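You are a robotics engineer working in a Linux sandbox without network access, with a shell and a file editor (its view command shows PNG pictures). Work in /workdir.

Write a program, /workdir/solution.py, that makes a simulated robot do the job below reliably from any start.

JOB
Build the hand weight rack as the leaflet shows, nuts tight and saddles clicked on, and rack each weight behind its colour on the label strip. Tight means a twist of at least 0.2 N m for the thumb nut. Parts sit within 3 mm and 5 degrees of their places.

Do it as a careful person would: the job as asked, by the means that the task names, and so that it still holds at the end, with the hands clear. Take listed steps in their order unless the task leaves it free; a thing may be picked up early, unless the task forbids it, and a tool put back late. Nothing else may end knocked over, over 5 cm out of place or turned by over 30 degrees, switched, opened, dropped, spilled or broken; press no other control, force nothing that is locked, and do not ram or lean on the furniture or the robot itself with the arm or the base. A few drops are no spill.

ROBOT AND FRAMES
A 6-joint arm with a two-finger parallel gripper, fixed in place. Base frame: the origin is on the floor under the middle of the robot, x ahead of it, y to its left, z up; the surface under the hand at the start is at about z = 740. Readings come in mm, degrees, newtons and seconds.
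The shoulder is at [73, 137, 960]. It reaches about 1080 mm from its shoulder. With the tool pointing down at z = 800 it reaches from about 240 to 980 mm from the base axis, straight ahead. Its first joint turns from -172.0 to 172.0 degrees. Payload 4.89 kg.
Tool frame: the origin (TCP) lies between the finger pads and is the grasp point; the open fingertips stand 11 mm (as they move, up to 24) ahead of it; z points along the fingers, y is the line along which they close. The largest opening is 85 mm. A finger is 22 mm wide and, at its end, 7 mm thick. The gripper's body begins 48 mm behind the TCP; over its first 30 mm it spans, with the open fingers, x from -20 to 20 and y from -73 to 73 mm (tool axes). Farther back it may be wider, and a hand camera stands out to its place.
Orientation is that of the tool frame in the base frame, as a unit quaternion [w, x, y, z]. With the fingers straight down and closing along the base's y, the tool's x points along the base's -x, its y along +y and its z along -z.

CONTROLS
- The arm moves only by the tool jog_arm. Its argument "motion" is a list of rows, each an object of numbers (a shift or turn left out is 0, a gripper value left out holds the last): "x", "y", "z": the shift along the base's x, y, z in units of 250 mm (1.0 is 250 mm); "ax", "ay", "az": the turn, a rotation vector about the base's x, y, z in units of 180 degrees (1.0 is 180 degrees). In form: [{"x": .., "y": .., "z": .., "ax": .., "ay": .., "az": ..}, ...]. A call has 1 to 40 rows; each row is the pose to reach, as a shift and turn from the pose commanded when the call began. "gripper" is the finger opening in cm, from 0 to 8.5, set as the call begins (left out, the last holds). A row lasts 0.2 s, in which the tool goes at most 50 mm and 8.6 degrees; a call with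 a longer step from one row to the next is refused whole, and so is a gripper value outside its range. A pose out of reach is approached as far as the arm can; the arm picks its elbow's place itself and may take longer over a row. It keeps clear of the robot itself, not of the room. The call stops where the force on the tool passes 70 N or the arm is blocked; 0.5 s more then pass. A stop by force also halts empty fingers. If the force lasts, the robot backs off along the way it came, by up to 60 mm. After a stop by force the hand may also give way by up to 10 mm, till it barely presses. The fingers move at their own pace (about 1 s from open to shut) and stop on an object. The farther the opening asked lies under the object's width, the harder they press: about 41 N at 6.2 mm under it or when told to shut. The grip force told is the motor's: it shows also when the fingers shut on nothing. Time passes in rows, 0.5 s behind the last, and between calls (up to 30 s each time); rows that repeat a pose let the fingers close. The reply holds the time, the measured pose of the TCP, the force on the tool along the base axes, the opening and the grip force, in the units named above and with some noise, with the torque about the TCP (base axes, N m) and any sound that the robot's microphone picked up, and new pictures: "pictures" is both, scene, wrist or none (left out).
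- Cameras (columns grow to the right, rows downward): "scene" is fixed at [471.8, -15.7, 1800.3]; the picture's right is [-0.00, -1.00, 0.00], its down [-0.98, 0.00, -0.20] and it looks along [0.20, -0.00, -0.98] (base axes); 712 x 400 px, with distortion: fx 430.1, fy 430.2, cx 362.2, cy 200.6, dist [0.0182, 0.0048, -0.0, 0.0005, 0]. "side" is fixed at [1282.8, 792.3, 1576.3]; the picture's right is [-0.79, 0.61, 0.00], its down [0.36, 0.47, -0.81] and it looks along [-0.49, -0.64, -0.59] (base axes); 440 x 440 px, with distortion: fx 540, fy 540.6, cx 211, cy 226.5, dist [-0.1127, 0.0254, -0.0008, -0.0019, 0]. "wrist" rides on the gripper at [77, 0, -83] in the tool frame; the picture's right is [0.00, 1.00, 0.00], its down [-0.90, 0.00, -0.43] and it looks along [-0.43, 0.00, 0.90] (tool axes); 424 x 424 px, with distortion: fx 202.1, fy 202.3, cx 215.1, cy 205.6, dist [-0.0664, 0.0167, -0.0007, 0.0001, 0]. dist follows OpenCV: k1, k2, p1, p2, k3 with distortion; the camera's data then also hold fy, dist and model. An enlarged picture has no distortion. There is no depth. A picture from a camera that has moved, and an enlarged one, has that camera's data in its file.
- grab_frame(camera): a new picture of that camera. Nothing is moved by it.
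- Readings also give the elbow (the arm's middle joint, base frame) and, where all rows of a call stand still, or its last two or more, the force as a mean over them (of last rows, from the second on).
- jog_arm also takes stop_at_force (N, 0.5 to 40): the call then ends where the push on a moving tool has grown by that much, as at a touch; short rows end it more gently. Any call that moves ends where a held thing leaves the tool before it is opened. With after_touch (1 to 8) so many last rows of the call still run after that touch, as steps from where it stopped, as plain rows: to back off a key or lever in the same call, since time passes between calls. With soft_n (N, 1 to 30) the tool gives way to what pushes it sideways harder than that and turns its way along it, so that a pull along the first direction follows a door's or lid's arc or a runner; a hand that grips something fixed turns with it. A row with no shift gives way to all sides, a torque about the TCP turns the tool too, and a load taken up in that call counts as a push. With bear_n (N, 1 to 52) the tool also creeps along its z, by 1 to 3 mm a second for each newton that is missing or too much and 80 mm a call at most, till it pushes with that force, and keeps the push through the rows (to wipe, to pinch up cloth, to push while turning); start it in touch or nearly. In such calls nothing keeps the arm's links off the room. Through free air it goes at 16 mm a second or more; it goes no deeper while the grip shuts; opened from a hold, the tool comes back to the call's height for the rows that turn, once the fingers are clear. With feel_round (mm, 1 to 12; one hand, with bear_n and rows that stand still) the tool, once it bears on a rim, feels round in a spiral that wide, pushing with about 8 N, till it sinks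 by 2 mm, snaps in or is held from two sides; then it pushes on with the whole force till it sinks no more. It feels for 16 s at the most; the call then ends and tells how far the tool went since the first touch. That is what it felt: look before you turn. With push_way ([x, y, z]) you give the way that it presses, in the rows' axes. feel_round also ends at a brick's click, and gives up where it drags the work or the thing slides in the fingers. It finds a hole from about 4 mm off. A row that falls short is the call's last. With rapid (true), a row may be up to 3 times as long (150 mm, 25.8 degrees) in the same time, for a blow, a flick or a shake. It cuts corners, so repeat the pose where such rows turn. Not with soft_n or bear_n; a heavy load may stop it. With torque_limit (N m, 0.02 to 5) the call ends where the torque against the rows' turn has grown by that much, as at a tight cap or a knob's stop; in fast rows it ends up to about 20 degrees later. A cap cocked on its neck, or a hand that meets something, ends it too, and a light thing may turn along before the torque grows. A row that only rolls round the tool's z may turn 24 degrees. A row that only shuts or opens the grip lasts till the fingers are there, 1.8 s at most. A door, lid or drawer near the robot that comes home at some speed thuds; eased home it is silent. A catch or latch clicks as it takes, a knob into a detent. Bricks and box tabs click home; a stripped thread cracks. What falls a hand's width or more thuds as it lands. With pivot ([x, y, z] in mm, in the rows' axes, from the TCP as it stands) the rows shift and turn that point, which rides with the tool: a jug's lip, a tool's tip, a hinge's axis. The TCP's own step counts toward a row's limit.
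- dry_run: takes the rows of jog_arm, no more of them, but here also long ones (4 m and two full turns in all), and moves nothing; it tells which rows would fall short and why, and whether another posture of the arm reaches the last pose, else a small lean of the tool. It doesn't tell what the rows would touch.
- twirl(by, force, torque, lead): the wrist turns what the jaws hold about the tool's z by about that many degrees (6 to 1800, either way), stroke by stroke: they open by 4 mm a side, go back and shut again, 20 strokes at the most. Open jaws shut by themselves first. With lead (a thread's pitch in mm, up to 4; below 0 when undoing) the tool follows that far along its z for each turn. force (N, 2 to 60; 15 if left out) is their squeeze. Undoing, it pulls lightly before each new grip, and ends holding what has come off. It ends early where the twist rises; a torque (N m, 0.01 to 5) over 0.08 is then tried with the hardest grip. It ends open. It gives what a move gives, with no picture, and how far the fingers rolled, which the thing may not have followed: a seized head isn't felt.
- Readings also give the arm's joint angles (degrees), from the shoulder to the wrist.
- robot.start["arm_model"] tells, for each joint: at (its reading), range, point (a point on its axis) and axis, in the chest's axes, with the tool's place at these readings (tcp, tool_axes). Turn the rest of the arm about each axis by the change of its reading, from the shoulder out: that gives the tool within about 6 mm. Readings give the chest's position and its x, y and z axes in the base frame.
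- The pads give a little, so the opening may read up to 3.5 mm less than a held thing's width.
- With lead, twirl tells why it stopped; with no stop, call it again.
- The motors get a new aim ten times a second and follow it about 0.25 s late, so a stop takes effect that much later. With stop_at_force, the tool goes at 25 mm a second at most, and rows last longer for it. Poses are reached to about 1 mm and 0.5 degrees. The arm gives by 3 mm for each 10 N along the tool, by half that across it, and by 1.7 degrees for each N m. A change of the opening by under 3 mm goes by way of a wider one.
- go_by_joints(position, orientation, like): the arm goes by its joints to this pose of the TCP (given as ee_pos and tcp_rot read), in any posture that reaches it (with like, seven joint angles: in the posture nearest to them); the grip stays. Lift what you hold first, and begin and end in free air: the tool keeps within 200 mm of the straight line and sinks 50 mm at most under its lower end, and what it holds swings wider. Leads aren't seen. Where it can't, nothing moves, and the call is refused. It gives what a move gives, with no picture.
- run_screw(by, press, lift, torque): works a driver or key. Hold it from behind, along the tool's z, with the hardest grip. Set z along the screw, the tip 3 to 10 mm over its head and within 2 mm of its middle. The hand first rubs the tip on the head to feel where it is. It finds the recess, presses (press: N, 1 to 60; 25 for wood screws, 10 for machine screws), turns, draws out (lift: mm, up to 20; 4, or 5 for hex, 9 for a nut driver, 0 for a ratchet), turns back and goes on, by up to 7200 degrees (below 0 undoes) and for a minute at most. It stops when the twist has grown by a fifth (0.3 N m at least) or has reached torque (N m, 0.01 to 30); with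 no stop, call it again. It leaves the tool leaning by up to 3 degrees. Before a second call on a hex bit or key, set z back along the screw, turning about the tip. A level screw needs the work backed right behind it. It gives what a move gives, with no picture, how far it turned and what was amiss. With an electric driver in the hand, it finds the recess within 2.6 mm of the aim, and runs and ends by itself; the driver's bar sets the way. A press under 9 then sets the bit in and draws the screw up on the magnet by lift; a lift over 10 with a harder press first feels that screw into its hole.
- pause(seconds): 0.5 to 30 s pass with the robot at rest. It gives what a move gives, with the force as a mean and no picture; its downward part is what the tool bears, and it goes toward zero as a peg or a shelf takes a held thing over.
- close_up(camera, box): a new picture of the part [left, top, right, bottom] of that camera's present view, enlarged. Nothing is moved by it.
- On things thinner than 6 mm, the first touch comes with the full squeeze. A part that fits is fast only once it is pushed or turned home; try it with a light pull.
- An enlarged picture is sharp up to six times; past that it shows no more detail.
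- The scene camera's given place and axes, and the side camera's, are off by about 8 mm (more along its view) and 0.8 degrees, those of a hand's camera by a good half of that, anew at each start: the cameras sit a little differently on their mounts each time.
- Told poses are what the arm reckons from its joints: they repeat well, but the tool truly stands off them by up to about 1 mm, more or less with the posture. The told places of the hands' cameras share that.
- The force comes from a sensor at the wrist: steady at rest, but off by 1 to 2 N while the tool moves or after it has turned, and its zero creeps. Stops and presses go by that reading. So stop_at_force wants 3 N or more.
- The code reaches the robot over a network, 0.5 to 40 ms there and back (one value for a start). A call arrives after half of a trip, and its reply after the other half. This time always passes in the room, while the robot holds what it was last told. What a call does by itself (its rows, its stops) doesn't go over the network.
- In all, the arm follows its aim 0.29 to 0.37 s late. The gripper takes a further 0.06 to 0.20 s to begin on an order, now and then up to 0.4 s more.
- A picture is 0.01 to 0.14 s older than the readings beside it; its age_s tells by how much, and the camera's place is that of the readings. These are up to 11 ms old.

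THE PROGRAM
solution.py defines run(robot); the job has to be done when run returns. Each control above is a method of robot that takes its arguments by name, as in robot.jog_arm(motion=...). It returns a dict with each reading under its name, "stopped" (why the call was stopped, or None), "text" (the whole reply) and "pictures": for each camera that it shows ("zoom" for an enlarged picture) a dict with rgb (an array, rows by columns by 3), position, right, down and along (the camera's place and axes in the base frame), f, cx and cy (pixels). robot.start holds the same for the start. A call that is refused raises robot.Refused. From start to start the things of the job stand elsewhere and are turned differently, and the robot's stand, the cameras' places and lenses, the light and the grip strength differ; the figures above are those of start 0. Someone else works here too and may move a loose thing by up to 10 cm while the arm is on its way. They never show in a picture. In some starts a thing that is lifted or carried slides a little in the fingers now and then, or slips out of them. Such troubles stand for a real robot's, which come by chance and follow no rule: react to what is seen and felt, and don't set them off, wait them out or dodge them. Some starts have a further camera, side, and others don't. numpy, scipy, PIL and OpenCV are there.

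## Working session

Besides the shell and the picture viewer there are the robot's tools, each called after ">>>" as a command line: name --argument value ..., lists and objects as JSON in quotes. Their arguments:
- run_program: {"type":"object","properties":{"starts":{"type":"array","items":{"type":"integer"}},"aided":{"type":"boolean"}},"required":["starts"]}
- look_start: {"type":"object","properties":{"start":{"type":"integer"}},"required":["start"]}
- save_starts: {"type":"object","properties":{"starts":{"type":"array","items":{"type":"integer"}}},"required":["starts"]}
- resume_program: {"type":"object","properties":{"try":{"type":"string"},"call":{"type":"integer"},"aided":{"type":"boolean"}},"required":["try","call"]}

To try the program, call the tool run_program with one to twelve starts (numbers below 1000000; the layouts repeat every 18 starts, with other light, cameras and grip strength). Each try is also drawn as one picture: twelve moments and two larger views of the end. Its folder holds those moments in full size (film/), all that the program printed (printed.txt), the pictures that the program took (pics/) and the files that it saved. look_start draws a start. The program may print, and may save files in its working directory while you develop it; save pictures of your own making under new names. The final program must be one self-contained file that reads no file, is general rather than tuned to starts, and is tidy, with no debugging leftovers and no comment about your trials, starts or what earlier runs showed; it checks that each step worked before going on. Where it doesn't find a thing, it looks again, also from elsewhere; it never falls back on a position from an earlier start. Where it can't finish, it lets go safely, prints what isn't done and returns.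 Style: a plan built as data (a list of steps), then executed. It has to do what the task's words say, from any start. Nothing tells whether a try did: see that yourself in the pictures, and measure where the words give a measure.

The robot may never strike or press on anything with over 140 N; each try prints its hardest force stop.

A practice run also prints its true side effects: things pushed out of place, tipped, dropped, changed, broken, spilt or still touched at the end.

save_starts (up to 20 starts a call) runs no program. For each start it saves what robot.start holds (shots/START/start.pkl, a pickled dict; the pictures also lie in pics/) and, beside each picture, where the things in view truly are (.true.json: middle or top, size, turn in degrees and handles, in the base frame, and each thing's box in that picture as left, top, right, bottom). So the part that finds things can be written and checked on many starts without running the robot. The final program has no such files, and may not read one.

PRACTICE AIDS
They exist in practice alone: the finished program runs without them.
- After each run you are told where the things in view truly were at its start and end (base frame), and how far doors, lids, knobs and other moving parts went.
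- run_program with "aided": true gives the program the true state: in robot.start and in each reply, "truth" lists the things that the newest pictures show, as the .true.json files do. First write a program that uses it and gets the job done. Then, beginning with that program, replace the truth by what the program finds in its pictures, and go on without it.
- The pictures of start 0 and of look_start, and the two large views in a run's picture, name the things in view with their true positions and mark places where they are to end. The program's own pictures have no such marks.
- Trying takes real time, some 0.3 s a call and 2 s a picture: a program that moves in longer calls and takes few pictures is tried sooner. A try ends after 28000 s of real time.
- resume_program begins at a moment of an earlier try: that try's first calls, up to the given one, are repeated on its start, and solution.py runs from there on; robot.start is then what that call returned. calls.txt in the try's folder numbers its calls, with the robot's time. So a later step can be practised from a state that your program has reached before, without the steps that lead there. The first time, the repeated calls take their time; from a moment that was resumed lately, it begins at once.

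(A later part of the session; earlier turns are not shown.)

```bash
cd /workdir && cat src/a_geometry.py src/b_shapes.py; sed -n 296,308p src/f_build.py
```

```text
"""Builds the hand weight rack and racks the weights.

Every part is found by laying a model of its outline over pictures of the wrist
camera, which is first calibrated on the rack's frame. The job itself is the list
that make_plan() returns; run() works it off step by step. Units are mm, degrees
and newtons, and poses are 4 x 4 matrices in the base frame unless said otherwise.
"""
from contextlib import suppress
from dataclasses import dataclass
from functools import lru_cache
from itertools import product, takewhile

import cv2
import numpy as np
from scipy.ndimage import gaussian_filter1d, map_coordinates, maximum_filter1d
from scipy.spatial import ConvexHull
from scipy.spatial.transform import Rotation


class Trouble(Exception):
    """Something did not go as planned."""


class OutOfReach(Trouble):
    """The arm cannot get to a pose."""


class Missing(Trouble):
    """A part is not to be found."""


# ------------------------------------------------------------------ poses and boxes

def pose(x=0.0, y=0.0, z=0.0, yaw=0.0, pitch=0.0, roll=0.0):
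    result = np.eye(4)
    result[:3, :3] = Rotation.from_euler("ZYX", [yaw, pitch, roll], degrees=True).as_matrix()
    result[:3, 3] = x, y, z
    return result


def twist(change):
    """The pose for three shifts and a rotation vector in radians."""
    result = np.eye(4)
    result[:3, :3] = Rotation.from_rotvec(change[3:]).as_matrix()
    result[:3, 3] = change[:3]
    return result


inverse = np.linalg.inv


def apply(where, points):
    return np.asarray(points, float) @ where[:3, :3].T + where[:3, 3]


def shifted(where, x=0.0, y=0.0, z=0.0):
    result = where.copy()
    result[:3, 3] += x, y, z
    return result


def at_height(where, z):
    return shifted(where, z=z - where[2, 3])


def yaw_of(where):
    return np.degrees(np.arctan2(where[1, 0] - where[0, 1], where[0, 0] + where[1, 1]))


def bearing_of(vector):
    return np.degrees(np.arctan2(vector[1], vector[0]))


def tilt_of(where):
    return np.degrees(np.arccos(np.clip(where[2, 2], -1, 1)))


def wrap(angle, period=360.0):
    return (angle + period / 2) % period - period / 2


def distance(a, b):
    return np.linalg.norm(a[:3, 3] - b[:3, 3])


def level_distance(a, b):
    return np.linalg.norm(a[:2, 3] - b[:2, 3])


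def turn_between(a, b):
    """The rotation vector, in base axes, that turns a into b."""
    return Rotation.from_matrix(b[:3, :3] @ a[:3, :3].T).as_rotvec(degrees=True)


def angle_between(a, b):
    return np.linalg.norm(turn_between(a, b))


def box_distance(points, where, boxes):
    """The signed distance of each point from the nearest of some boxes."""
    over = np.abs(apply(inverse(where), points)[:, None] - boxes.mean(1)) - np.ptp(boxes, axis=1) / 2
    return (np.linalg.norm(np.maximum(over, 0), axis=2) + np.minimum(over.max(2), 0)).min(1)


def ray_entry(origin, points, where, boxes):
    """Where the rays to the points first enter a box: 0 is the origin, 1 the point."""
    back = inverse(where)
    start = apply(back, origin)
    rays = apply(back, points) - start + 1e-9
    entry = np.full(len(points), np.inf)
    for low, high in boxes:
        a, b = (low - start) / rays, (high - start) / rays
        enters, leaves = np.minimum(a, b).max(1), np.maximum(a, b).min(1)
        entry = np.where((enters < leaves) & (enters > 0), np.minimum(entry, enters), entry)
    return entry


# ------------------------------------------------------------------ the parts
# A part's origin lies in the middle of its underside, with x along its length.

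SIDE_X = 172.0                  # the frame's studs and pins, and the rails' holes
RAIL_Y = (-35.0, 69.0)          # front rail and back rail
STRIP_Y = -71.0
PEG_X = (-108.0, -36.0, 36.0, 108.0)
BAR_TOP = 17.5                  # carries the label strip
BEAM_TOP = 50.0                 # carries the rails
STUD_TOP = 80.0
RAIL_HEIGHT = 16.0
SKIRT = 7.0                     # how far a saddle reaches down the sides of its rail
SADDLE_FLOOR = 15.0
THREAD_PITCH = 1.25

BAR_SLIDES = tuple(pose(x) for x in range(-35, 36, 7) if x)
ON_EDGE = ((0, 46), (0, -46))           # from a lower edge a bar settles on its underside

SOLID, ON_TOP, BENEATH = 0, 1, -1


@dataclass
class Piece:
    """A convex solid, or else a mark that lies on an upper or a lower face."""
    points: np.ndarray
    colour: str
    kind: int = SOLID
    crisp: float = np.inf       # how far below its top its edges can be measured while it is upright


@dataclass(eq=False)
class Shape:
    name: str
    pieces: list
    symmetry: float             # the turn about z after which it looks the same
    clues: tuple = ()           # the colours that it is searched by
    details: tuple = ()         # where along a long part a closer look pays
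    lookalikes: tuple = ()      # changes of its pose that leave most of its outline in place
    rests: tuple = ()           # pitch and roll at which it can be set down on the way to being upright

    def __post_init__(self):
        solids = [piece for piece in self.pieces if piece.kind == SOLID]
        self.colour = solids[0].colour
        self.points = np.vstack([piece.points for piece in solids])
        self.boxes = np.array([[piece.points.min(0), piece.points.max(0)] for piece in solids])
        self.cloud = cloud(self.boxes)
        self.size = np.ptp(self.points, axis=0)
        self.middle = np.array([0, 0, self.size[2] / 2])
        self.faces = [np.unique(ConvexHull(piece.points).equations.round(6), axis=0) for piece in solids]
        self.turns = [pose(yaw=yaw) for yaw in np.arange(0, 360, self.symmetry)]

    def depth(self, points):
        """How deep points lie inside the part."""
        return -np.min([(points @ faces[:, :3].T + faces[:, 3]).max(1) for faces in self.faces], axis=0)

    def resting(self, pitch, roll):
        """Its pose when it is tipped like this, touching the plane z = 0 with its middle over the origin."""
        tipped = pose(pitch=pitch, roll=roll)
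        return shifted(tipped, *-apply(tipped, self.middle)[:2], -apply(tipped, self.points)[:, 2].min())

    def settled(self, where, table):
        """The pose with a face flat on the table, if it is that nearly."""
        normals = ConvexHull(self.points).equations[:, :3] @ where[:3, :3].T
        flat = where.copy()
        flat[:3, :3] = twist(np.r_[0, 0, 0, np.cross(normals[normals[:, 2].argmin()], (0, 0, -1))])[:3, :3] @ flat[:3, :3]
        flat = shifted(flat, *(apply(where, self.middle) - apply(flat, self.middle)))
        flat = shifted(flat, z=table - apply(flat, self.points)[:, 2].min())
        return flat if np.abs(apply(flat, self.points) - apply(where, self.points)).max() < 3 else where


@dataclass(eq=False)
class Thing:
    shape: Shape
    pose: np.ndarray
    match: float = 0.0          # the share of its outline that the last picture confirmed

    @property
    def middle(self):
        return apply(self.pose, self.shape.middle)

    @property
    def cloud(self):
        return apply(self.pose, self.shape.cloud)


def block(xs, ys, zs):
    return np.array(list(product(xs, ys, zs)), float)


def cloud(boxes):
    """Points spread through some boxes."""
    return np.vstack([block(*np.linspace(*box, 4).T) for box in boxes])


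def rounded_block(xs, ys, zs, radius):
    ways = np.array([way for way in product((0, 1), repeat=3) if any(way)], float)
    ways /= np.linalg.norm(ways, axis=1, keepdims=True)
    signs = block((-1, 1), (-1, 1), (-1, 1))
    return np.vstack([corner + sign * radius * (ways - 1) for corner, sign in zip(block(xs, ys, zs), signs)])


def bar(half_length, ys, zs):
    """A long block in four lengths, so that some of it may lie behind the camera."""
    cuts = np.linspace(-half_length, half_length, 5)
    return [block(xs, ys, zs) for xs in zip(cuts, cuts[1:])]


def ring(x, y, z, radius, corners=24):
    angles = np.arange(corners) * 2 * np.pi / corners
    return np.c_[x + radius * np.cos(angles), y + radius * np.sin(angles), np.full(corners, z)]


def pin(x, y, bottom, top):
    return np.vstack([ring(x, y, bottom, 4), ring(x, y, top - 1.2, 4), ring(x, y, top, 2.8)])


def frame_shape():
    beams = bar(160, (-82.7, -59.3), (3, 17.3)) + bar(160, (47.3, 70.7), (3, 17.3))
    fittings, pins = [], []
    for side in (-1, 1):
        x = side * SIDE_X
        beams += [rounded_block((x - 14, x + 14), (-84.7, 84.7), (3, 22), 2.5),
                  rounded_block((x - 12.7, x + 12.7), (-50.7, 84.7), (35, BEAM_TOP), 2.5)]
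        fittings += [block((x - 12, x + 12), (y - 12, y + 12), (0, 3)) for y in (-71, 71)]
        fittings += [block((x - 11, x + 11), (y - 12, y + 12), (22, 35)) for y in RAIL_Y]
        pins += [(x, y, BEAM_TOP, top) for y, top in zip(RAIL_Y[::side], (68, STUD_TOP))]
        pins.append((side * 72, STRIP_Y, BAR_TOP, 28))
    pieces = [Piece(points, "dark", crisp=3) for points in beams]
    pieces += [Piece(points, "dark", crisp=0) for points in fittings + [pin(*each) for each in pins]]
    pieces += [Piece(pin(x, y, top - 1.2, top), "metal", ON_TOP) for x, y, _, top in pins]
    return Shape("frame", pieces, 360, ("dark",))


def strip_shape():
    labels = [Piece(block(xs, (-10.65, 10.65), (14.3,)), colour, ON_TOP)
              for xs, colour in (((-140.3, -3.9), "pink"), ((3.9, 140.3), "green"))]
    body = [Piece(points, "dark", crisp=0) for points in bar(145, (-12, 12), (0, 14))]
    body += [Piece(ring(x, 0, 0, 4.6), "hole", BENEATH) for x in (-72, 72)]
    return Shape("label strip", body + labels, 360, ("pink", "green"), (-135, -72, 0, 72, 135), BAR_SLIDES,
                 ON_EDGE + ((0, 90), (0, -90), (0, 180)))


def rail_shape():
    pieces = [Piece(points, "yellow") for points in bar(188, (-12.5, 12.5), (0, RAIL_HEIGHT))]
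    pieces += [Piece(ring(x, 0, RAIL_HEIGHT, 4.6), "hole", ON_TOP) for x in (-SIDE_X, SIDE_X)]
    pieces += [Piece(ring(x, 0, 0, 4.6), "hole", BENEATH) for x in (-SIDE_X, SIDE_X)]
    pieces += [Piece(pin(x, 0, RAIL_HEIGHT, 23), "any", crisp=0) for x in PEG_X]
    pieces += [Piece(pin(x, 0, 21.4, 22.6), "grey", ON_TOP) for x in PEG_X]
    return Shape("rail", pieces, 180, ("yellow",), (-SIDE_X, *PEG_X, SIDE_X), BAR_SLIDES,
                 ON_EDGE + ((0, 108), (0, -108), (0, 144), (0, -144)))


def nut_shape():
    radius = 13 + np.cos(5 * np.arange(40) * 2 * np.pi / 40)
    pieces = [Piece(np.vstack([ring(0, 0, z, radius, 40) for z in (4.6, 18)]), "dark"),
              Piece(np.vstack([ring(0, 0, z, 8) for z in (0, 4.6)]), "brass", crisp=0),
              Piece(ring(0, 0, 18, 6.45), "brass", ON_TOP), Piece(ring(0, 0, 0, 8), "any", BENEATH)]
    return Shape("thumb nut", pieces, 72, ("dark",), lookalikes=(pose(yaw=-24), pose(yaw=24)), rests=((-90, 0),))


def saddle_shape():
    across = (-16.5, 16.5)
    pieces = [Piece(block((-26, 26), across, (SKIRT, SADDLE_FLOOR)), "dark"),
              Piece(ring(0, 0, SADDLE_FLOOR, 4.6), "hole", ON_TOP), Piece(ring(0, 0, SKIRT, 4.6), "any", BENEATH),
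              Piece(block((-15, 15), across, (SADDLE_FLOOR,)), "any", ON_TOP)]
    for side in (-1, 1):
        wing_top = block((side * 22.35, side * 25.9), across, (27.7,))
        wing_foot = block((side * 15, side * 26), across, (SADDLE_FLOOR,))
        pieces += [Piece(block((-26, 26), (side * 13.2, side * 16.5), (0, SKIRT)), "dark"),
                   Piece(np.vstack([wing_foot, wing_top]), "dark"), Piece(wing_top, "any", ON_TOP)]
    return Shape("saddle", pieces, 180, ("dark",), rests=((90, 0), (-90, 0), (0, 90), (0, -90)))


def weight_shape(colour, half_length, half_handle, radius):
    def turned(corners, *sections):
        points = np.vstack([ring(0, 0, x, r, corners) for x, r in sections])
        return Piece(points[:, [2, 0, 1]] + [0, 0, radius * np.sqrt(0.75)], colour)

    pieces = [turned(24, (-half_handle, 10.5), (0, 12), (half_handle, 10.5))]
    for side in (-1, 1):
        pieces.append(turned(6, (side * half_handle, radius - 2.2), (side * (half_handle + 2.2), radius),
                             (side * (half_length - 2.2), radius), (side * half_length, radius - 2.2)))
    return Shape(colour + " weight", pieces, 180, (colour,))


FRAME, STRIP, RAIL, NUT, SADDLE = frame_shape(), strip_shape(), rail_shape(), nut_shape(), saddle_shape()
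BARS = STRIP, RAIL
WEIGHTS = PINK, GREEN = weight_shape("pink", 64.7, 39.3, 24.3), weight_shape("green", 67.2, 36.9, 27.7)

# The bars without their marks. Among shadows the strip may look lighter than what lies beside it.
BARE = {RAIL: Shape("rail", RAIL.pieces[:4], 180, lookalikes=BAR_SLIDES),
        STRIP: Shape("label strip", [Piece(piece.points, "any") for piece in STRIP.pieces[:4]]
                     + [Piece(block((-145, 145), (-12, 12), (z,)), "any", kind) for z, kind in ((14, ON_TOP), (0, BENEATH))],
                     180, lookalikes=BAR_SLIDES)}

# What tells a bar's top: a colour, points that have it and points that have not.
TELLTALES = {RAIL: ("grey", block(PEG_X, (0,), (20,)), block(np.add(PEG_X, 20), (0,), (RAIL_HEIGHT,))),
             STRIP: ("pink", block((-125, -20), (-7, 7), (14,)), block((125, 20), (-7, 7), (14,)))}

# The leaflet leans back on a stand somewhere behind the frame.
LEAFLET = Shape("leaflet", [Piece(points, "any", crisp=3) for ys in ((0, 150), (150, 297))
                            for points in bar(210, ys, (-40, 0))], 360)
LEAFLET_LEAN = pose(z=4.3, roll=60.3)


# ------------------------------------------------------------------ the hand
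# The hand's pose is the tool's, turned half round its y axis: z points from the
# fingertips to the wrist, and x the way that the camera leans.

TOOL_TO_HAND = pose(pitch=180)
CAMERA_MOUNT = pose(-77.0, 0, 83.3, pitch=-25.47) @ pose(yaw=90, roll=180)


def fingertip(gap):
    """How far the fingertips stand ahead of the TCP at this opening."""
    return np.sqrt(57.15 ** 2 - (gap / 2 - 5.5) ** 2) - 32.7


def hand_boxes(gap):
    """Boxes round the fingers, the gripper's body and, last, the camera."""
    tip, half = -fingertip(gap), gap / 2
    finger = np.array([[(-11, half, tip), (11, half + 7.5, tip + 38)],
                       [(-9, half + 7, tip + 6), (9, half + 13.5, tip + 38)],
                       [(-14, half + 7, tip + 30), (14, half + 32, tip + 50)],
                       [(-19, half, tip + 38), (19, half + 16, tip + 60)],
                       [(-14, half + 7, tip + 48), (14, min(half + 46, 73), 78)]])
    mirrored = np.sort(finger * [1, -1, 1], axis=1)
    body = [[(-20, -45, 48), (20, 45, 78)], [(-38, -66, 78), (38, 66, 100)], [(-40, -40, 100), (40, 40, 190)],
            [(30, -20, 66), (54, 20, 120)], [(-100, -15, 76), (-62, 15, 120)]]
    return np.vstack([finger, mirrored, body])


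@lru_cache
def hand_cloud(gap):
    return cloud(hand_boxes(gap))


    def swing(self, shape, lying, grasp):
        """A bar's poses while it is raised by the grasped end, until it stands on the other."""
        along = np.sign(grasp.hand[0, 3]) * lying[:3, 0]
        foot = lying[:3, 3] - along * shape.size[0] / 2
        axis = np.cross(along, (0, 0, 1)) / np.hypot(*along[:2])
        poses = [twist(np.r_[foot, angle * axis]) @ shifted(lying, *-foot)
                 for angle in np.linspace(0, np.arccos(along[2]), 31)]
        return [shifted(each, z=self.bench.table - apply(each, shape.points)[:, 2].min()) for each in poses]

    def turn_over(self, part):
        """Stands a bar that is upside down on its end, takes it from the other side and lays it down, if it can."""
        arm, bench, shape = self.arm, self.bench, part.shape
        if shape is not STRIP or tilt_of(part.pose) < 170 or part.middle[2] > bench.table + 10:
```

```bash
cd /workdir && cat src/c_vision.py
```

```text
# ------------------------------------------------------------------ seeing

def tint(rgb, colour):
    """How strongly pixels show a colour, on a scale where a clear case is about 1."""
    red, green, blue = np.log(np.moveaxis(rgb, -1, 0) + 12)
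    if colour in ("dark", "hole", "metal"):
        return (red + green + blue) * {"dark": -0.5, "hole": -1.0, "metal": 0.5}[colour]
    if colour in ("yellow", "grey"):
        return np.minimum(green - blue, 1.0) * (1.3 if colour == "yellow" else -1.3)
    if colour == "brass":
        return 1.3 * red - blue
    return 1.7 * (red - green) if colour == "pink" else 1.7 * (green - np.maximum(red, blue - 0.1))


class View:
    """An undistorted picture together with its camera."""

    def __init__(self, picture, correction=np.eye(4), gap=None):
        self.rgb = picture["rgb"].astype(np.float32)
        self.size = np.array(self.rgb.shape[1::-1])
        self.focal, self.centre = picture["f"], np.array([picture["cx"], picture["cy"]])
        self.told = pose(*picture["position"])
        axes = np.column_stack([picture["right"], picture["down"], picture["along"]])
        self.told[:3, :3] = Rotation.from_matrix(axes).as_matrix()
        self.pose = self.told @ correction
        self.gap = gap
        self.hand = None if gap is None else self.told @ inverse(CAMERA_MOUNT)

    def project(self, points):
        local = (points - self.pose[:3, 3]) @ self.pose[:3, :3]
        return local[:, :2] / np.maximum(local[:, 2:], 1) * self.focal + self.centre, local[:, 2]

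    def rays(self, pixels):
        return np.c_[(pixels - self.centre) / self.focal, np.ones(len(pixels))] @ self.pose[:3, :3].T

    def cast(self, rays, z):
        """Where rays from the camera meet the level plane at z."""
        return self.pose[:3, 3] + rays * ((z - self.pose[2, 3]) / rays[:, 2:])

    def shows(self, points, things=(), border=2):
        """Which points lie in the picture with neither the hand nor one of the things before them."""
        pixels, depth = self.project(points)
        seen = (depth > 10) & (pixels >= border).all(1) & (pixels <= self.size - 1 - border).all(1)
        screens = [(thing.pose, thing.shape.boxes) for thing in things]
        if self.hand is not None:
            screens.append((self.hand, hand_boxes(self.gap)[:-1] + [[-1], [1]]))
        for where, boxes in screens:
            seen[seen] = ray_entry(self.pose[:3, 3], points[seen], where, boxes) > 0.995
        return seen

    def mask(self, colour, depth):
        """Per pixel, from 1 where it has the colour to -1 where it has not."""
        rgb = cv2.GaussianBlur(self.rgb, (0, 0), 0.8)
        if colour != "dark":
            return np.clip((tint(rgb, colour) - 0.62) / 0.15, -1, 1)
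        light = rgb.max(2)
        width = int(90 * self.focal / depth) | 1
        ground = cv2.morphologyEx(cv2.blur(light, (5, 5)), cv2.MORPH_CLOSE, np.ones((width, width), np.uint8))
        dark = np.clip((0.63 - (light + 3) / (ground + 3)) / 0.1, -1, 1)
        return np.where(tint(rgb, "green") > 0.62, np.float32(-1), dark)


@dataclass
class Outline:
    """Samples along the edges of a model, as one view shows them."""
    points: np.ndarray          # in the part's own axes
    pixels: np.ndarray
    normals: np.ndarray         # outward, in the picture
    colours: np.ndarray
    solid: np.ndarray           # whether it is a solid's edge rather than a mark's

    def only(self, keep):
        return Outline(*(column[keep] for column in vars(self).values()))


def outline_of(view, shape, where, others=()):
    """The edges that a part at this pose would show among the other things."""
    covered = np.zeros(view.size[::-1], np.uint8)
    columns = [(np.zeros((0, 3)), np.zeros((0, 2)), np.zeros((0, 2)), np.zeros(0, str), np.zeros(0, bool))]
    eye = apply(inverse(where), view.pose[:3, 3])
    for piece in shape.pieces:
        pixels, depth = view.project(apply(where, piece.points))
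        sight = eye - piece.points.mean(0)
        crisp = piece.crisp or (np.inf if tilt_of(where) > 30 else 0)
        if depth.min() < 10 or not (piece.kind == SOLID or piece.kind * sight[2] > 0.4 * np.linalg.norm(sight)):
            continue
        first = cv2.convexHull(pixels.astype(np.float32), returnPoints=False)[:, 0]
        second = np.roll(first, -1)
        if piece.kind == SOLID:
            cv2.fillConvexPoly(covered, np.round(pixels[first]).astype(np.int32), 1)
        if not crisp:
            continue
        sides = pixels[second] - pixels[first]
        lengths = np.linalg.norm(sides, axis=1) + 1e-9
        ends = np.cumsum(lengths)
        along = np.arange(1.0, ends[-1], 4.0 if ends[-1] > 200 else 2.0)
        k = np.searchsorted(ends, along)
        share = (1 - (ends[k] - along) / lengths[k])[:, None]
        near, far = share * depth[first[k], None], (1 - share) * depth[second[k], None]
        points = (piece.points[second[k]] * near + piece.points[first[k]] * far) / (near + far)
        samples = (points, pixels[first[k]] + share * sides[k], sides[k, ::-1] * [1, -1] / lengths[k, None],
                   np.full(len(k), piece.colour), np.full(len(k), piece.kind == SOLID))
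        columns.append([column[points[:, 2] > piece.points[:, 2].max() - crisp] for column in samples])
    points, pixels, normals, colours, solid = (np.concatenate(column) for column in zip(*columns))
    beside = np.clip(np.round(pixels + 2.5 * normals), 0, view.size - 1).astype(int)
    world = apply(where, points)
    keep = ~(solid & (covered[beside[:, 1], beside[:, 0]] > 0))
    marks = points[~solid]
    sights = (eye - marks) / np.linalg.norm(eye - marks, axis=1, keepdims=True)
    keep[~solid] = np.all([shape.depth(marks + way * sights) < 0.1 for way in (4, 8, 12, 16)], axis=0)
    keep[keep] = view.shows(world[keep], others, border=4)
    for other in others:
        if other.shape.colour == shape.colour:
            rim = keep & solid
            keep[rim] = np.isinf(ray_entry(view.pose[:3, 3], world[rim], other.pose, other.shape.boxes))
    return Outline(points, pixels, normals, colours, solid).only(keep)


def edge_offsets(view, outline, reach):
    """How many pixels outward of each sample its edge lies in the picture; nan where there is none."""
    step = 0.5
    offsets = np.arange(-np.ceil(reach) - 4, np.ceil(reach) + 4.1, step)
    grid = outline.pixels[:, None] + offsets[None, :, None] * outline.normals[:, None]
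    sideways = (outline.normals[:, ::-1] * [1, -1])[:, None]
    profile = sum(cv2.remap(view.rgb, (grid + k * sideways).astype(np.float32), None, cv2.INTER_LINEAR,
                            borderMode=cv2.BORDER_REPLICATE) for k in (-1.2, 0, 1.2)) / 3
    strength = np.linalg.norm(gaussian_filter1d(profile, 1 / step, axis=1, order=1), axis=2) / step
    for colour in np.unique(outline.colours):
        rows = outline.colours == colour
        if colour != "any":
            fall = -gaussian_filter1d(tint(profile[rows], colour), 1.5 / step, axis=1, order=1) / step
            strength[rows] *= np.clip(fall / 0.03, 0, 1)
        if colour in STRIP.clues:       # only its colour tells a label's edge from the strip's, close beside it
            labels = profile[rows & ~outline.solid]
            vivid = tint(labels, colour) * (labels.mean(2) + 12)
            strength[rows & ~outline.solid] = -gaussian_filter1d(vivid, 1.2 / step, axis=1, order=1) / step
    middle = strength[:, 1:-1]
    peak = (middle >= strength[:, :-2]) & (middle > strength[:, 2:]) & (middle > 2.0)
    nearness = np.exp(-(offsets[1:-1] / reach) ** 2) * (np.abs(offsets[1:-1]) <= reach)
    merit = np.sqrt(peak * middle) * nearness
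    rows, best = np.arange(len(merit)), merit.argmax(1)
    a, b, c = (strength[rows, best + k] for k in range(3))
    found = offsets[best + 1] + step * (c - a) / (2 * np.maximum(2 * b - a - c, 1e-6))
    return np.where(merit[rows, best] > 0, found, np.nan)


def matched_edges(view, shape, where, others, reach):
    """The outline with its pixels moved onto the picture's edges."""
    outline = outline_of(view, shape, where, others)
    if not len(outline.points):
        return outline
    offsets = edge_offsets(view, outline, reach)
    outline.pixels = outline.pixels + offsets[:, None] * outline.normals
    return outline.only(np.isfinite(offsets))


def edge_equations(view, camera, where, edges, scale):
    """Robustly weighted misfits of the edges, and their slopes by the part's and the camera's twist."""
    relative = inverse(camera) @ where
    local = apply(relative, edges.points)
    flat = local[:, :2] / local[:, 2:]
    misfit = ((flat * view.focal + view.centre - edges.pixels) * edges.normals).sum(1)
    slope = np.c_[edges.normals, -(flat * edges.normals).sum(1)] * view.focal / local[:, 2:]
    own = slope @ relative[:3, :3]
    weight = 1 / (scale * (1 + (misfit / (2 * scale)) ** 2))
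    return (misfit * weight, np.c_[own, np.cross(edges.points, own)] * weight[:, None],
            -np.c_[slope, np.cross(local, slope)] * weight[:, None])


def spread(x, y, z, roll, pitch, yaw, axes=np.eye(4)):
    """The stiffness that holds a pose which may be off by about so much along and about these axes."""
    turn = np.kron(np.eye(2), axes[:3, :3])
    return turn @ np.diag(np.r_[x, y, z, np.radians([roll, pitch, yaw])] ** -2) @ turn.T


def fit(views, shape, guess, others=(), reach=5.0, freedom=None, start=None):
    """The part near the guess whose outline lies best on the edges, looked for within reach mm.

    With no freedom given, the part may only slide and turn as on a level surface.
    """
    if freedom is None:
        freedom = spread(10, 10, 0.01, 0.003, 0.003, 10, inverse(guess))
    where = guess if start is None else start
    middle = apply(where, shape.middle)
    widest = [max(reach * view.focal / np.linalg.norm(middle - view.pose[:3, 3]), 3) for view in views]
    for windows in np.geomspace(widest, 2.5, 5):
        matches = [matched_edges(view, shape, where, others, window) for view, window in zip(views, windows)]
        if sum(len(edges.points) for edges in matches) < 12:
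            return Thing(shape, guess)
        for sharpness in (2, 3, 5):
            change = inverse(guess) @ where
            normal = freedom.copy()
            pull = freedom @ np.r_[change[:3, 3], Rotation.from_matrix(change[:3, :3]).as_rotvec()]
            for view, edges, window in zip(views, matches, windows):
                misfit, slopes, _ = edge_equations(view, view.pose, where, edges, window / sharpness)
                normal += slopes.T @ slopes
                pull += slopes.T @ misfit
            where = where @ twist(-np.linalg.solve(normal, pull))
    return Thing(shape, where, agreement(views, shape, where, others))


def best_fit(views, shape, guess, others, reach, freedom=None, changes=()):
    """As fit, but where the match is not full it also tries changes of the guess, and poses that look alike."""
    def best(first, starts):
        fits = [first] + [fit(views, shape, guess, others, reach, freedom, start) for start in starts]
        return max(fits, key=lambda each: each.match + 0.02 * (each is first))

    part = fit(views, shape, guess, others, reach, freedom)
    part = best(part, [guess @ change for change in changes if part.match < 0.75])
    return best(part, [part.pose @ change for change in shape.lookalikes if part.match < 0.95])


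def confirmed(view, shape, where, others=(), colour=None, within=0.4):
    """For each sample of a part's outline, or of its edges of one colour: whether the picture has an edge there."""
    outline = outline_of(view, shape, where, others)
    if colour:
        outline = outline.only(outline.colours == colour)
    if not len(outline.points):
        return np.zeros(0, bool)
    depth = np.linalg.norm(apply(where, outline.points.mean(0)) - view.pose[:3, 3])
    tolerance = max(1.0, within * view.focal / depth)
    return np.abs(edge_offsets(view, outline, 3 * tolerance)) < tolerance


def agreement(views, shape, where, others=(), colour=None):
    """The share of the outline that the pictures confirm."""
    samples = np.concatenate([confirmed(view, shape, where, others, colour) for view in views])
    return float(samples.mean()) if len(samples) >= 8 else 0.0


def calibrate(views, frame_pose, correction, reach):
    """The wrist camera's error of mounting and the frame's pose that explain all the views."""
    count = len(views)
    slips = np.zeros((count, 3))        # the arm's own small error at each view
    stiffness = np.r_[np.diag(spread(50, 50, 50, 0.001, 0.001, 10)), np.diag(spread(9, 9, 9, 1, 1, 1)),
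                      np.full(3 * count, 0.05 ** -2)]
    for window in np.geomspace(reach, 2.5, 7):
        matches = []
        for view, slip in zip(views, slips):
            view.pose = view.told @ correction @ pose(*slip)
            matches.append(matched_edges(view, FRAME, frame_pose, (), window))
        for scale in (window / 2, window / 3, window / 5):
            normal, pull = np.diag(stiffness), stiffness * np.r_[np.zeros(12), slips.ravel()]
            for k, (view, edges) in enumerate(zip(views, matches)):
                camera = view.told @ correction @ pose(*slips[k])
                misfit, by_frame, by_camera = edge_equations(view, camera, frame_pose, edges, scale)
                slopes = np.c_[by_frame, by_camera, np.zeros((len(misfit), 3 * count))]
                slopes[:, 12 + 3 * k:15 + 3 * k] = by_camera[:, :3]
                normal += slopes.T @ slopes
                pull += slopes.T @ misfit
            change = -np.linalg.solve(normal, pull)
            frame_pose, correction = frame_pose @ twist(change[:6]), correction @ twist(change[6:12])
            slips += change[12:].reshape(-1, 3)
    for view in views:
        view.pose = view.told @ correction
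    return correction, frame_pose


def stencil(view, shape, colour, where, level, cell, half):
    """Weights that are positive on a part's silhouette, as cast on a level plane, and negative round it."""
    pieces = [piece for piece in shape.pieces if piece.colour == colour]
    inside = np.zeros((2 * half + 1, 2 * half + 1), np.uint8)
    centre = apply(where, shape.middle)[:2]
    for piece in pieces:
        spots = (view.cast(apply(where, piece.points) - view.pose[:3, 3], level)[:, :2] - centre) / cell + half
        cv2.fillConvexPoly(inside, cv2.convexHull(np.round(spots * 16).astype(np.int32)), 1, shift=4)
    band = cv2.dilate(inside, np.ones((5, 5), np.uint8)) - inside
    core = cv2.erode(inside, cv2.getStructuringElement(cv2.MORPH_CROSS, (3, 3)))
    return (core / max(core.sum(), 1) - band / max(band.sum(), 1)).astype(np.float32) / 2


def search(view, shape, centre, radius, table, least=0.6):
    """Rough poses, best first, at which such a part may be standing on the table round the centre."""
    length = shape.size[0]
    cell = np.clip(length / 40, 1.5, 4.0)
    level = table + shape.middle[2]
    half, tile = int((0.6 * length + 35) / cell), int(max(150, length) / cell)
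    count = int(np.ceil(2 * radius / cell))
    axis = (np.arange(count + 2 * half) - half) * cell - radius
    xs, ys = np.meshgrid(centre[0] + axis, centre[1] + axis)
    ground = np.c_[xs.ravel(), ys.ravel(), np.full(xs.size, level)]
    pixels = view.project(ground)[0].reshape(*xs.shape, 2).astype(np.float32)
    seen = view.shows(ground).reshape(xs.shape)
    maps = {colour: cv2.remap(view.mask(colour, view.pose[2, 3] - table), pixels, None, cv2.INTER_LINEAR) * seen
            for colour in shape.clues}
    turns = [pose(yaw=yaw) for yaw in np.arange(0, shape.symmetry, min(15, 1000 / length))]
    score, which = np.zeros((count, count)), np.zeros((count, count), int)
    for row, column in product(range(0, count, tile), repeat=2):
        window = np.s_[row:row + tile + 2 * half, column:column + tile + 2 * half]
        if min((layer[window] > 0).sum() for layer in maps.values()) * cell ** 2 < 4 * length:
            continue
        x, y = xs[window].mean(), ys[window].mean()
        scores = np.array([np.mean([cv2.matchTemplate(
            layer[window], stencil(view, shape, colour, shifted(turn, x, y, table), level, cell, half), cv2.TM_CCORR)
            for colour, layer in maps.items()], axis=0) for turn in turns])
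        score[row:row + tile, column:column + tile] = scores.max(0)
        which[row:row + tile, column:column + tile] = scores.argmax(0)
    xs, ys = xs[half:-half, half:-half], ys[half:-half, half:-half]
    found = []
    while score.max() > least and len(found) < 16:
        best = np.unravel_index(score.argmax(), score.shape)
        found.append(shifted(turns[which[best]], xs[best], ys[best], table))
        local = apply(inverse(found[-1]), np.dstack([xs, ys, np.full(xs.shape, level)])) - shape.middle
        score[(np.abs(local) < 0.8 * shape.size).all(2)] = 0
    return found


class Traces:
    """For a box of space: where several views show a part's colour that none of the known things accounts for."""

    def __init__(self, views, shape, things, low, high):
        self.shape, self.low = shape, low
        self.cell = max(2.0, np.cbrt(np.prod(high - low) / 300000))
        counts = np.ceil((high - low) / self.cell).astype(int) + 1
        self.points = low + self.cell * np.indices(counts).reshape(3, -1).T
        votes = np.array([self.votes(view, things) for view in views])
        open_ = (votes > 0).any(0)
        for view, vote in zip(views, votes):
            vote[open_] *= view.shows(self.points[open_], things)
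        for thing in things:
            open_[open_] = box_distance(self.points[open_], thing.pose, thing.shape.boxes) > -2
        self.field = np.where(open_, np.minimum(votes, 2 * votes).mean(0), -1).clip(-1).reshape(counts)

    def votes(self, view, things):
        colours = {self.shape.colour, *self.shape.clues}
        depth = np.linalg.norm(self.points.mean(0) - view.pose[:3, 3])
        mask = np.max([view.mask(colour, depth) for colour in colours], axis=0)
        bore = int(14 * view.focal / depth) | 1
        mask = cv2.morphologyEx(mask, cv2.MORPH_CLOSE, cv2.getStructuringElement(cv2.MORPH_ELLIPSE, (bore, bore)))
        known = np.zeros(mask.shape, np.uint8)
        for thing in things:
            for piece in thing.shape.pieces:
                if piece.colour in colours | {"any"}:
                    pixels = view.project(apply(thing.pose, piece.points))[0].clip(-9000, 9000)
                    cv2.fillConvexPoly(known, cv2.convexHull(pixels.round().astype(np.int32)), 1)
        known = cv2.dilate(known, np.ones((3, 3), np.uint8), iterations=int(1 + view.focal / depth))
        mask = np.where(known, np.minimum(mask, 0), mask)
        return map_coordinates(mask, view.project(self.points)[0].T[::-1], order=1)

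    def best_pose(self, random, count=1200):
        """The pose, turned any way, at which the part covers the most traces, if any; those are then used up."""
        shape = self.shape
        seeds = self.points[self.field.ravel() > 0.3]
        if not len(seeds):
            return None
        probes = (random.random((4000, 3)) - 0.5) * (shape.size + 14)
        depth = shape.depth(probes + shape.middle)
        probes = np.vstack([probes[depth > 0.5][:150], probes[np.abs(depth + 5) < 2][:150]])
        weights = np.where(shape.depth(probes + shape.middle) > 0, 1, -0.5)
        starts, ends = random.choice(seeds, count), random.choice(seeds, (count, 30))
        spans = np.linalg.norm(ends - starts[:, None], axis=2)
        ends = ends[np.arange(count), (spans * (spans < shape.size[0])).argmax(1)]
        x, y, z = (ends - starts + random.normal(size=(count, 3))).T
        middles = (starts + ends) / 2
        turns = Rotation.from_euler("ZYX", np.c_[np.arctan2(y, x), -np.arctan2(z, np.hypot(x, y)),
                                                 random.uniform(0, 2 * np.pi, count)]).as_matrix()
        scores = np.full(count, -np.inf)
        for step in np.geomspace(5, 0.4, 80):
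            jolts = random.normal(size=(2, len(scores), 3)) * step * (random.random((2, len(scores), 3)) < 0.5)
            new_middles = middles + np.einsum("nij,nj->ni", turns, jolts[0] * np.sqrt(shape.size / 30))
            new_turns = turns @ Rotation.from_rotvec(jolts[1] * 3 / shape.size[[1, 0, 0]]).as_matrix()
            cells = (probes @ new_turns.transpose(0, 2, 1) + new_middles[:, None] - self.low) / self.cell
            new_scores = weights @ map_coordinates(self.field, cells.T, order=1, cval=-1)
            better = new_scores > scores
            middles[better], turns[better], scores[better] = new_middles[better], new_turns[better], new_scores[better]
            keep = np.argsort(-scores)[:max(40, int(0.94 * len(scores)))]
            middles, turns, scores = middles[keep], turns[keep], scores[keep]
        where = pose(*(middles[0] - turns[0] @ shape.middle))
        where[:3, :3] = turns[0]
        local = apply(inverse(where), self.points) - shape.middle
        self.field.ravel()[(np.abs(local) < shape.size / 2 + 8).all(1)] = -1
        return where if scores[0] > 0.25 * np.abs(weights).sum() else None


TUMBLING = spread(5, 5, 5, 15, 15, 15)


def rolled(shape, where, rolls):
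    return [where @ pose(*shape.middle, roll=roll) @ pose(*-shape.middle) for roll in rolls]


def fit_tumbled(views, shape, rough, others):
    """The part at a rough pose of which it is not known what side is up."""
    fits = [fit(views, shape, guess @ pose(yaw=yaw), others, 6, TUMBLING)
            for guess in rolled(shape, rough, range(0, 360, 30)) for yaw in ((0, 36) if shape is NUT else (0,))]
    fits = [best_fit(views, shape, each.pose, others, 4, TUMBLING)
            for each in sorted(fits, key=lambda each: -each.match)[:4]]
    part = max(fits, key=lambda each: each.match)
    if shape in WEIGHTS:
        part.pose = min(rolled(shape, part.pose, range(0, 360, 60)), key=tilt_of)
    return part


def top_evidence(views, shape, where, others):
    """From 1 where the views show a bar's pegs or labels as this pose has them, to -1 where they are lacking."""
    colour, marked, unmarked = TELLTALES[shape]
    votes = []
    for view in views:
        points = apply(where, np.vstack([marked, unmarked]))
        sights = view.pose[:3, 3] - points
        seen = view.shows(points, others) & (sights @ where[:3, 2] > 0.15 * np.linalg.norm(sights, axis=1))
        tints = map_coordinates(tint(cv2.blur(view.rgb, (3, 3)), colour), view.project(points)[0].T[::-1], order=1)
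        votes.append(np.clip(np.subtract(*tints.reshape(2, -1)) / 0.25 - 1, -1, 1) * seen.reshape(2, -1).all(0))
    return np.mean(votes)


def fit_tumbled_bar(views, shape, rough, others, table):
    """As fit_tumbled: first the bare bar is fitted, and then its marks tell how it is turned."""
    bare = BARE[shape]
    marked = Shape(shape.name, bare.pieces + [piece for piece in shape.pieces if piece.kind != SOLID], 360)

    def merit(part):
        room = [box_distance(part.cloud, other.pose, other.shape.boxes) for other in others]
        return part.match - 0.04 * np.clip(-np.min(room + [part.cloud[:, 2] - table]) - 1.5, 0, 6)

    def refined(body):
        slides = [body.pose @ pose(x) for x in range(-50, 51, 2)]
        where = fit(views, bare, max(slides, key=lambda each: agreement(views, bare, each)), others, 4, TUMBLING).pose
        turns = [each @ pose(yaw=yaw) for each in rolled(bare, where, (0, 180)) for yaw in (0, 180)]
        where = max(turns, key=lambda each: top_evidence(views, shape, each, others))
        return fit(views, marked, where, others, 3, TUMBLING)

    others = [other for other in others
              if box_distance(apply(rough, shape.cloud), other.pose, other.shape.boxes).min() < 120]
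    lane = pose(*apply(rough, shape.middle), bearing_of(rough[:3, 0]))
    free = [fit(views, bare, guess, others, 6, TUMBLING)
            for z in (0, 8) for guess in rolled(bare, shifted(rough, z=z), range(0, 180, 30))]
    lying = [fit(views, bare, at_height(lane, table) @ pose(0, y, 0, yaw) @ bare.resting(0, roll), others, 7)
             for y, yaw, roll in product(range(-14, 15, 7), (-4, 0, 4), (0, 90))]
    fits = [refined(each) for group in (free, lying) for each in sorted(group, key=merit)[-2:]]
    fits += [best_fit(views, shape, lane @ pose(0, 0, z, yaw), others, 6, TUMBLING)
             for z, yaw in product((-12, 0), (0, 180))]
    best = max(fits, key=lambda each: merit(each) + 0.2 * top_evidence(views, shape, each.pose, others))
    return Thing(shape, best.pose, merit(best))
```

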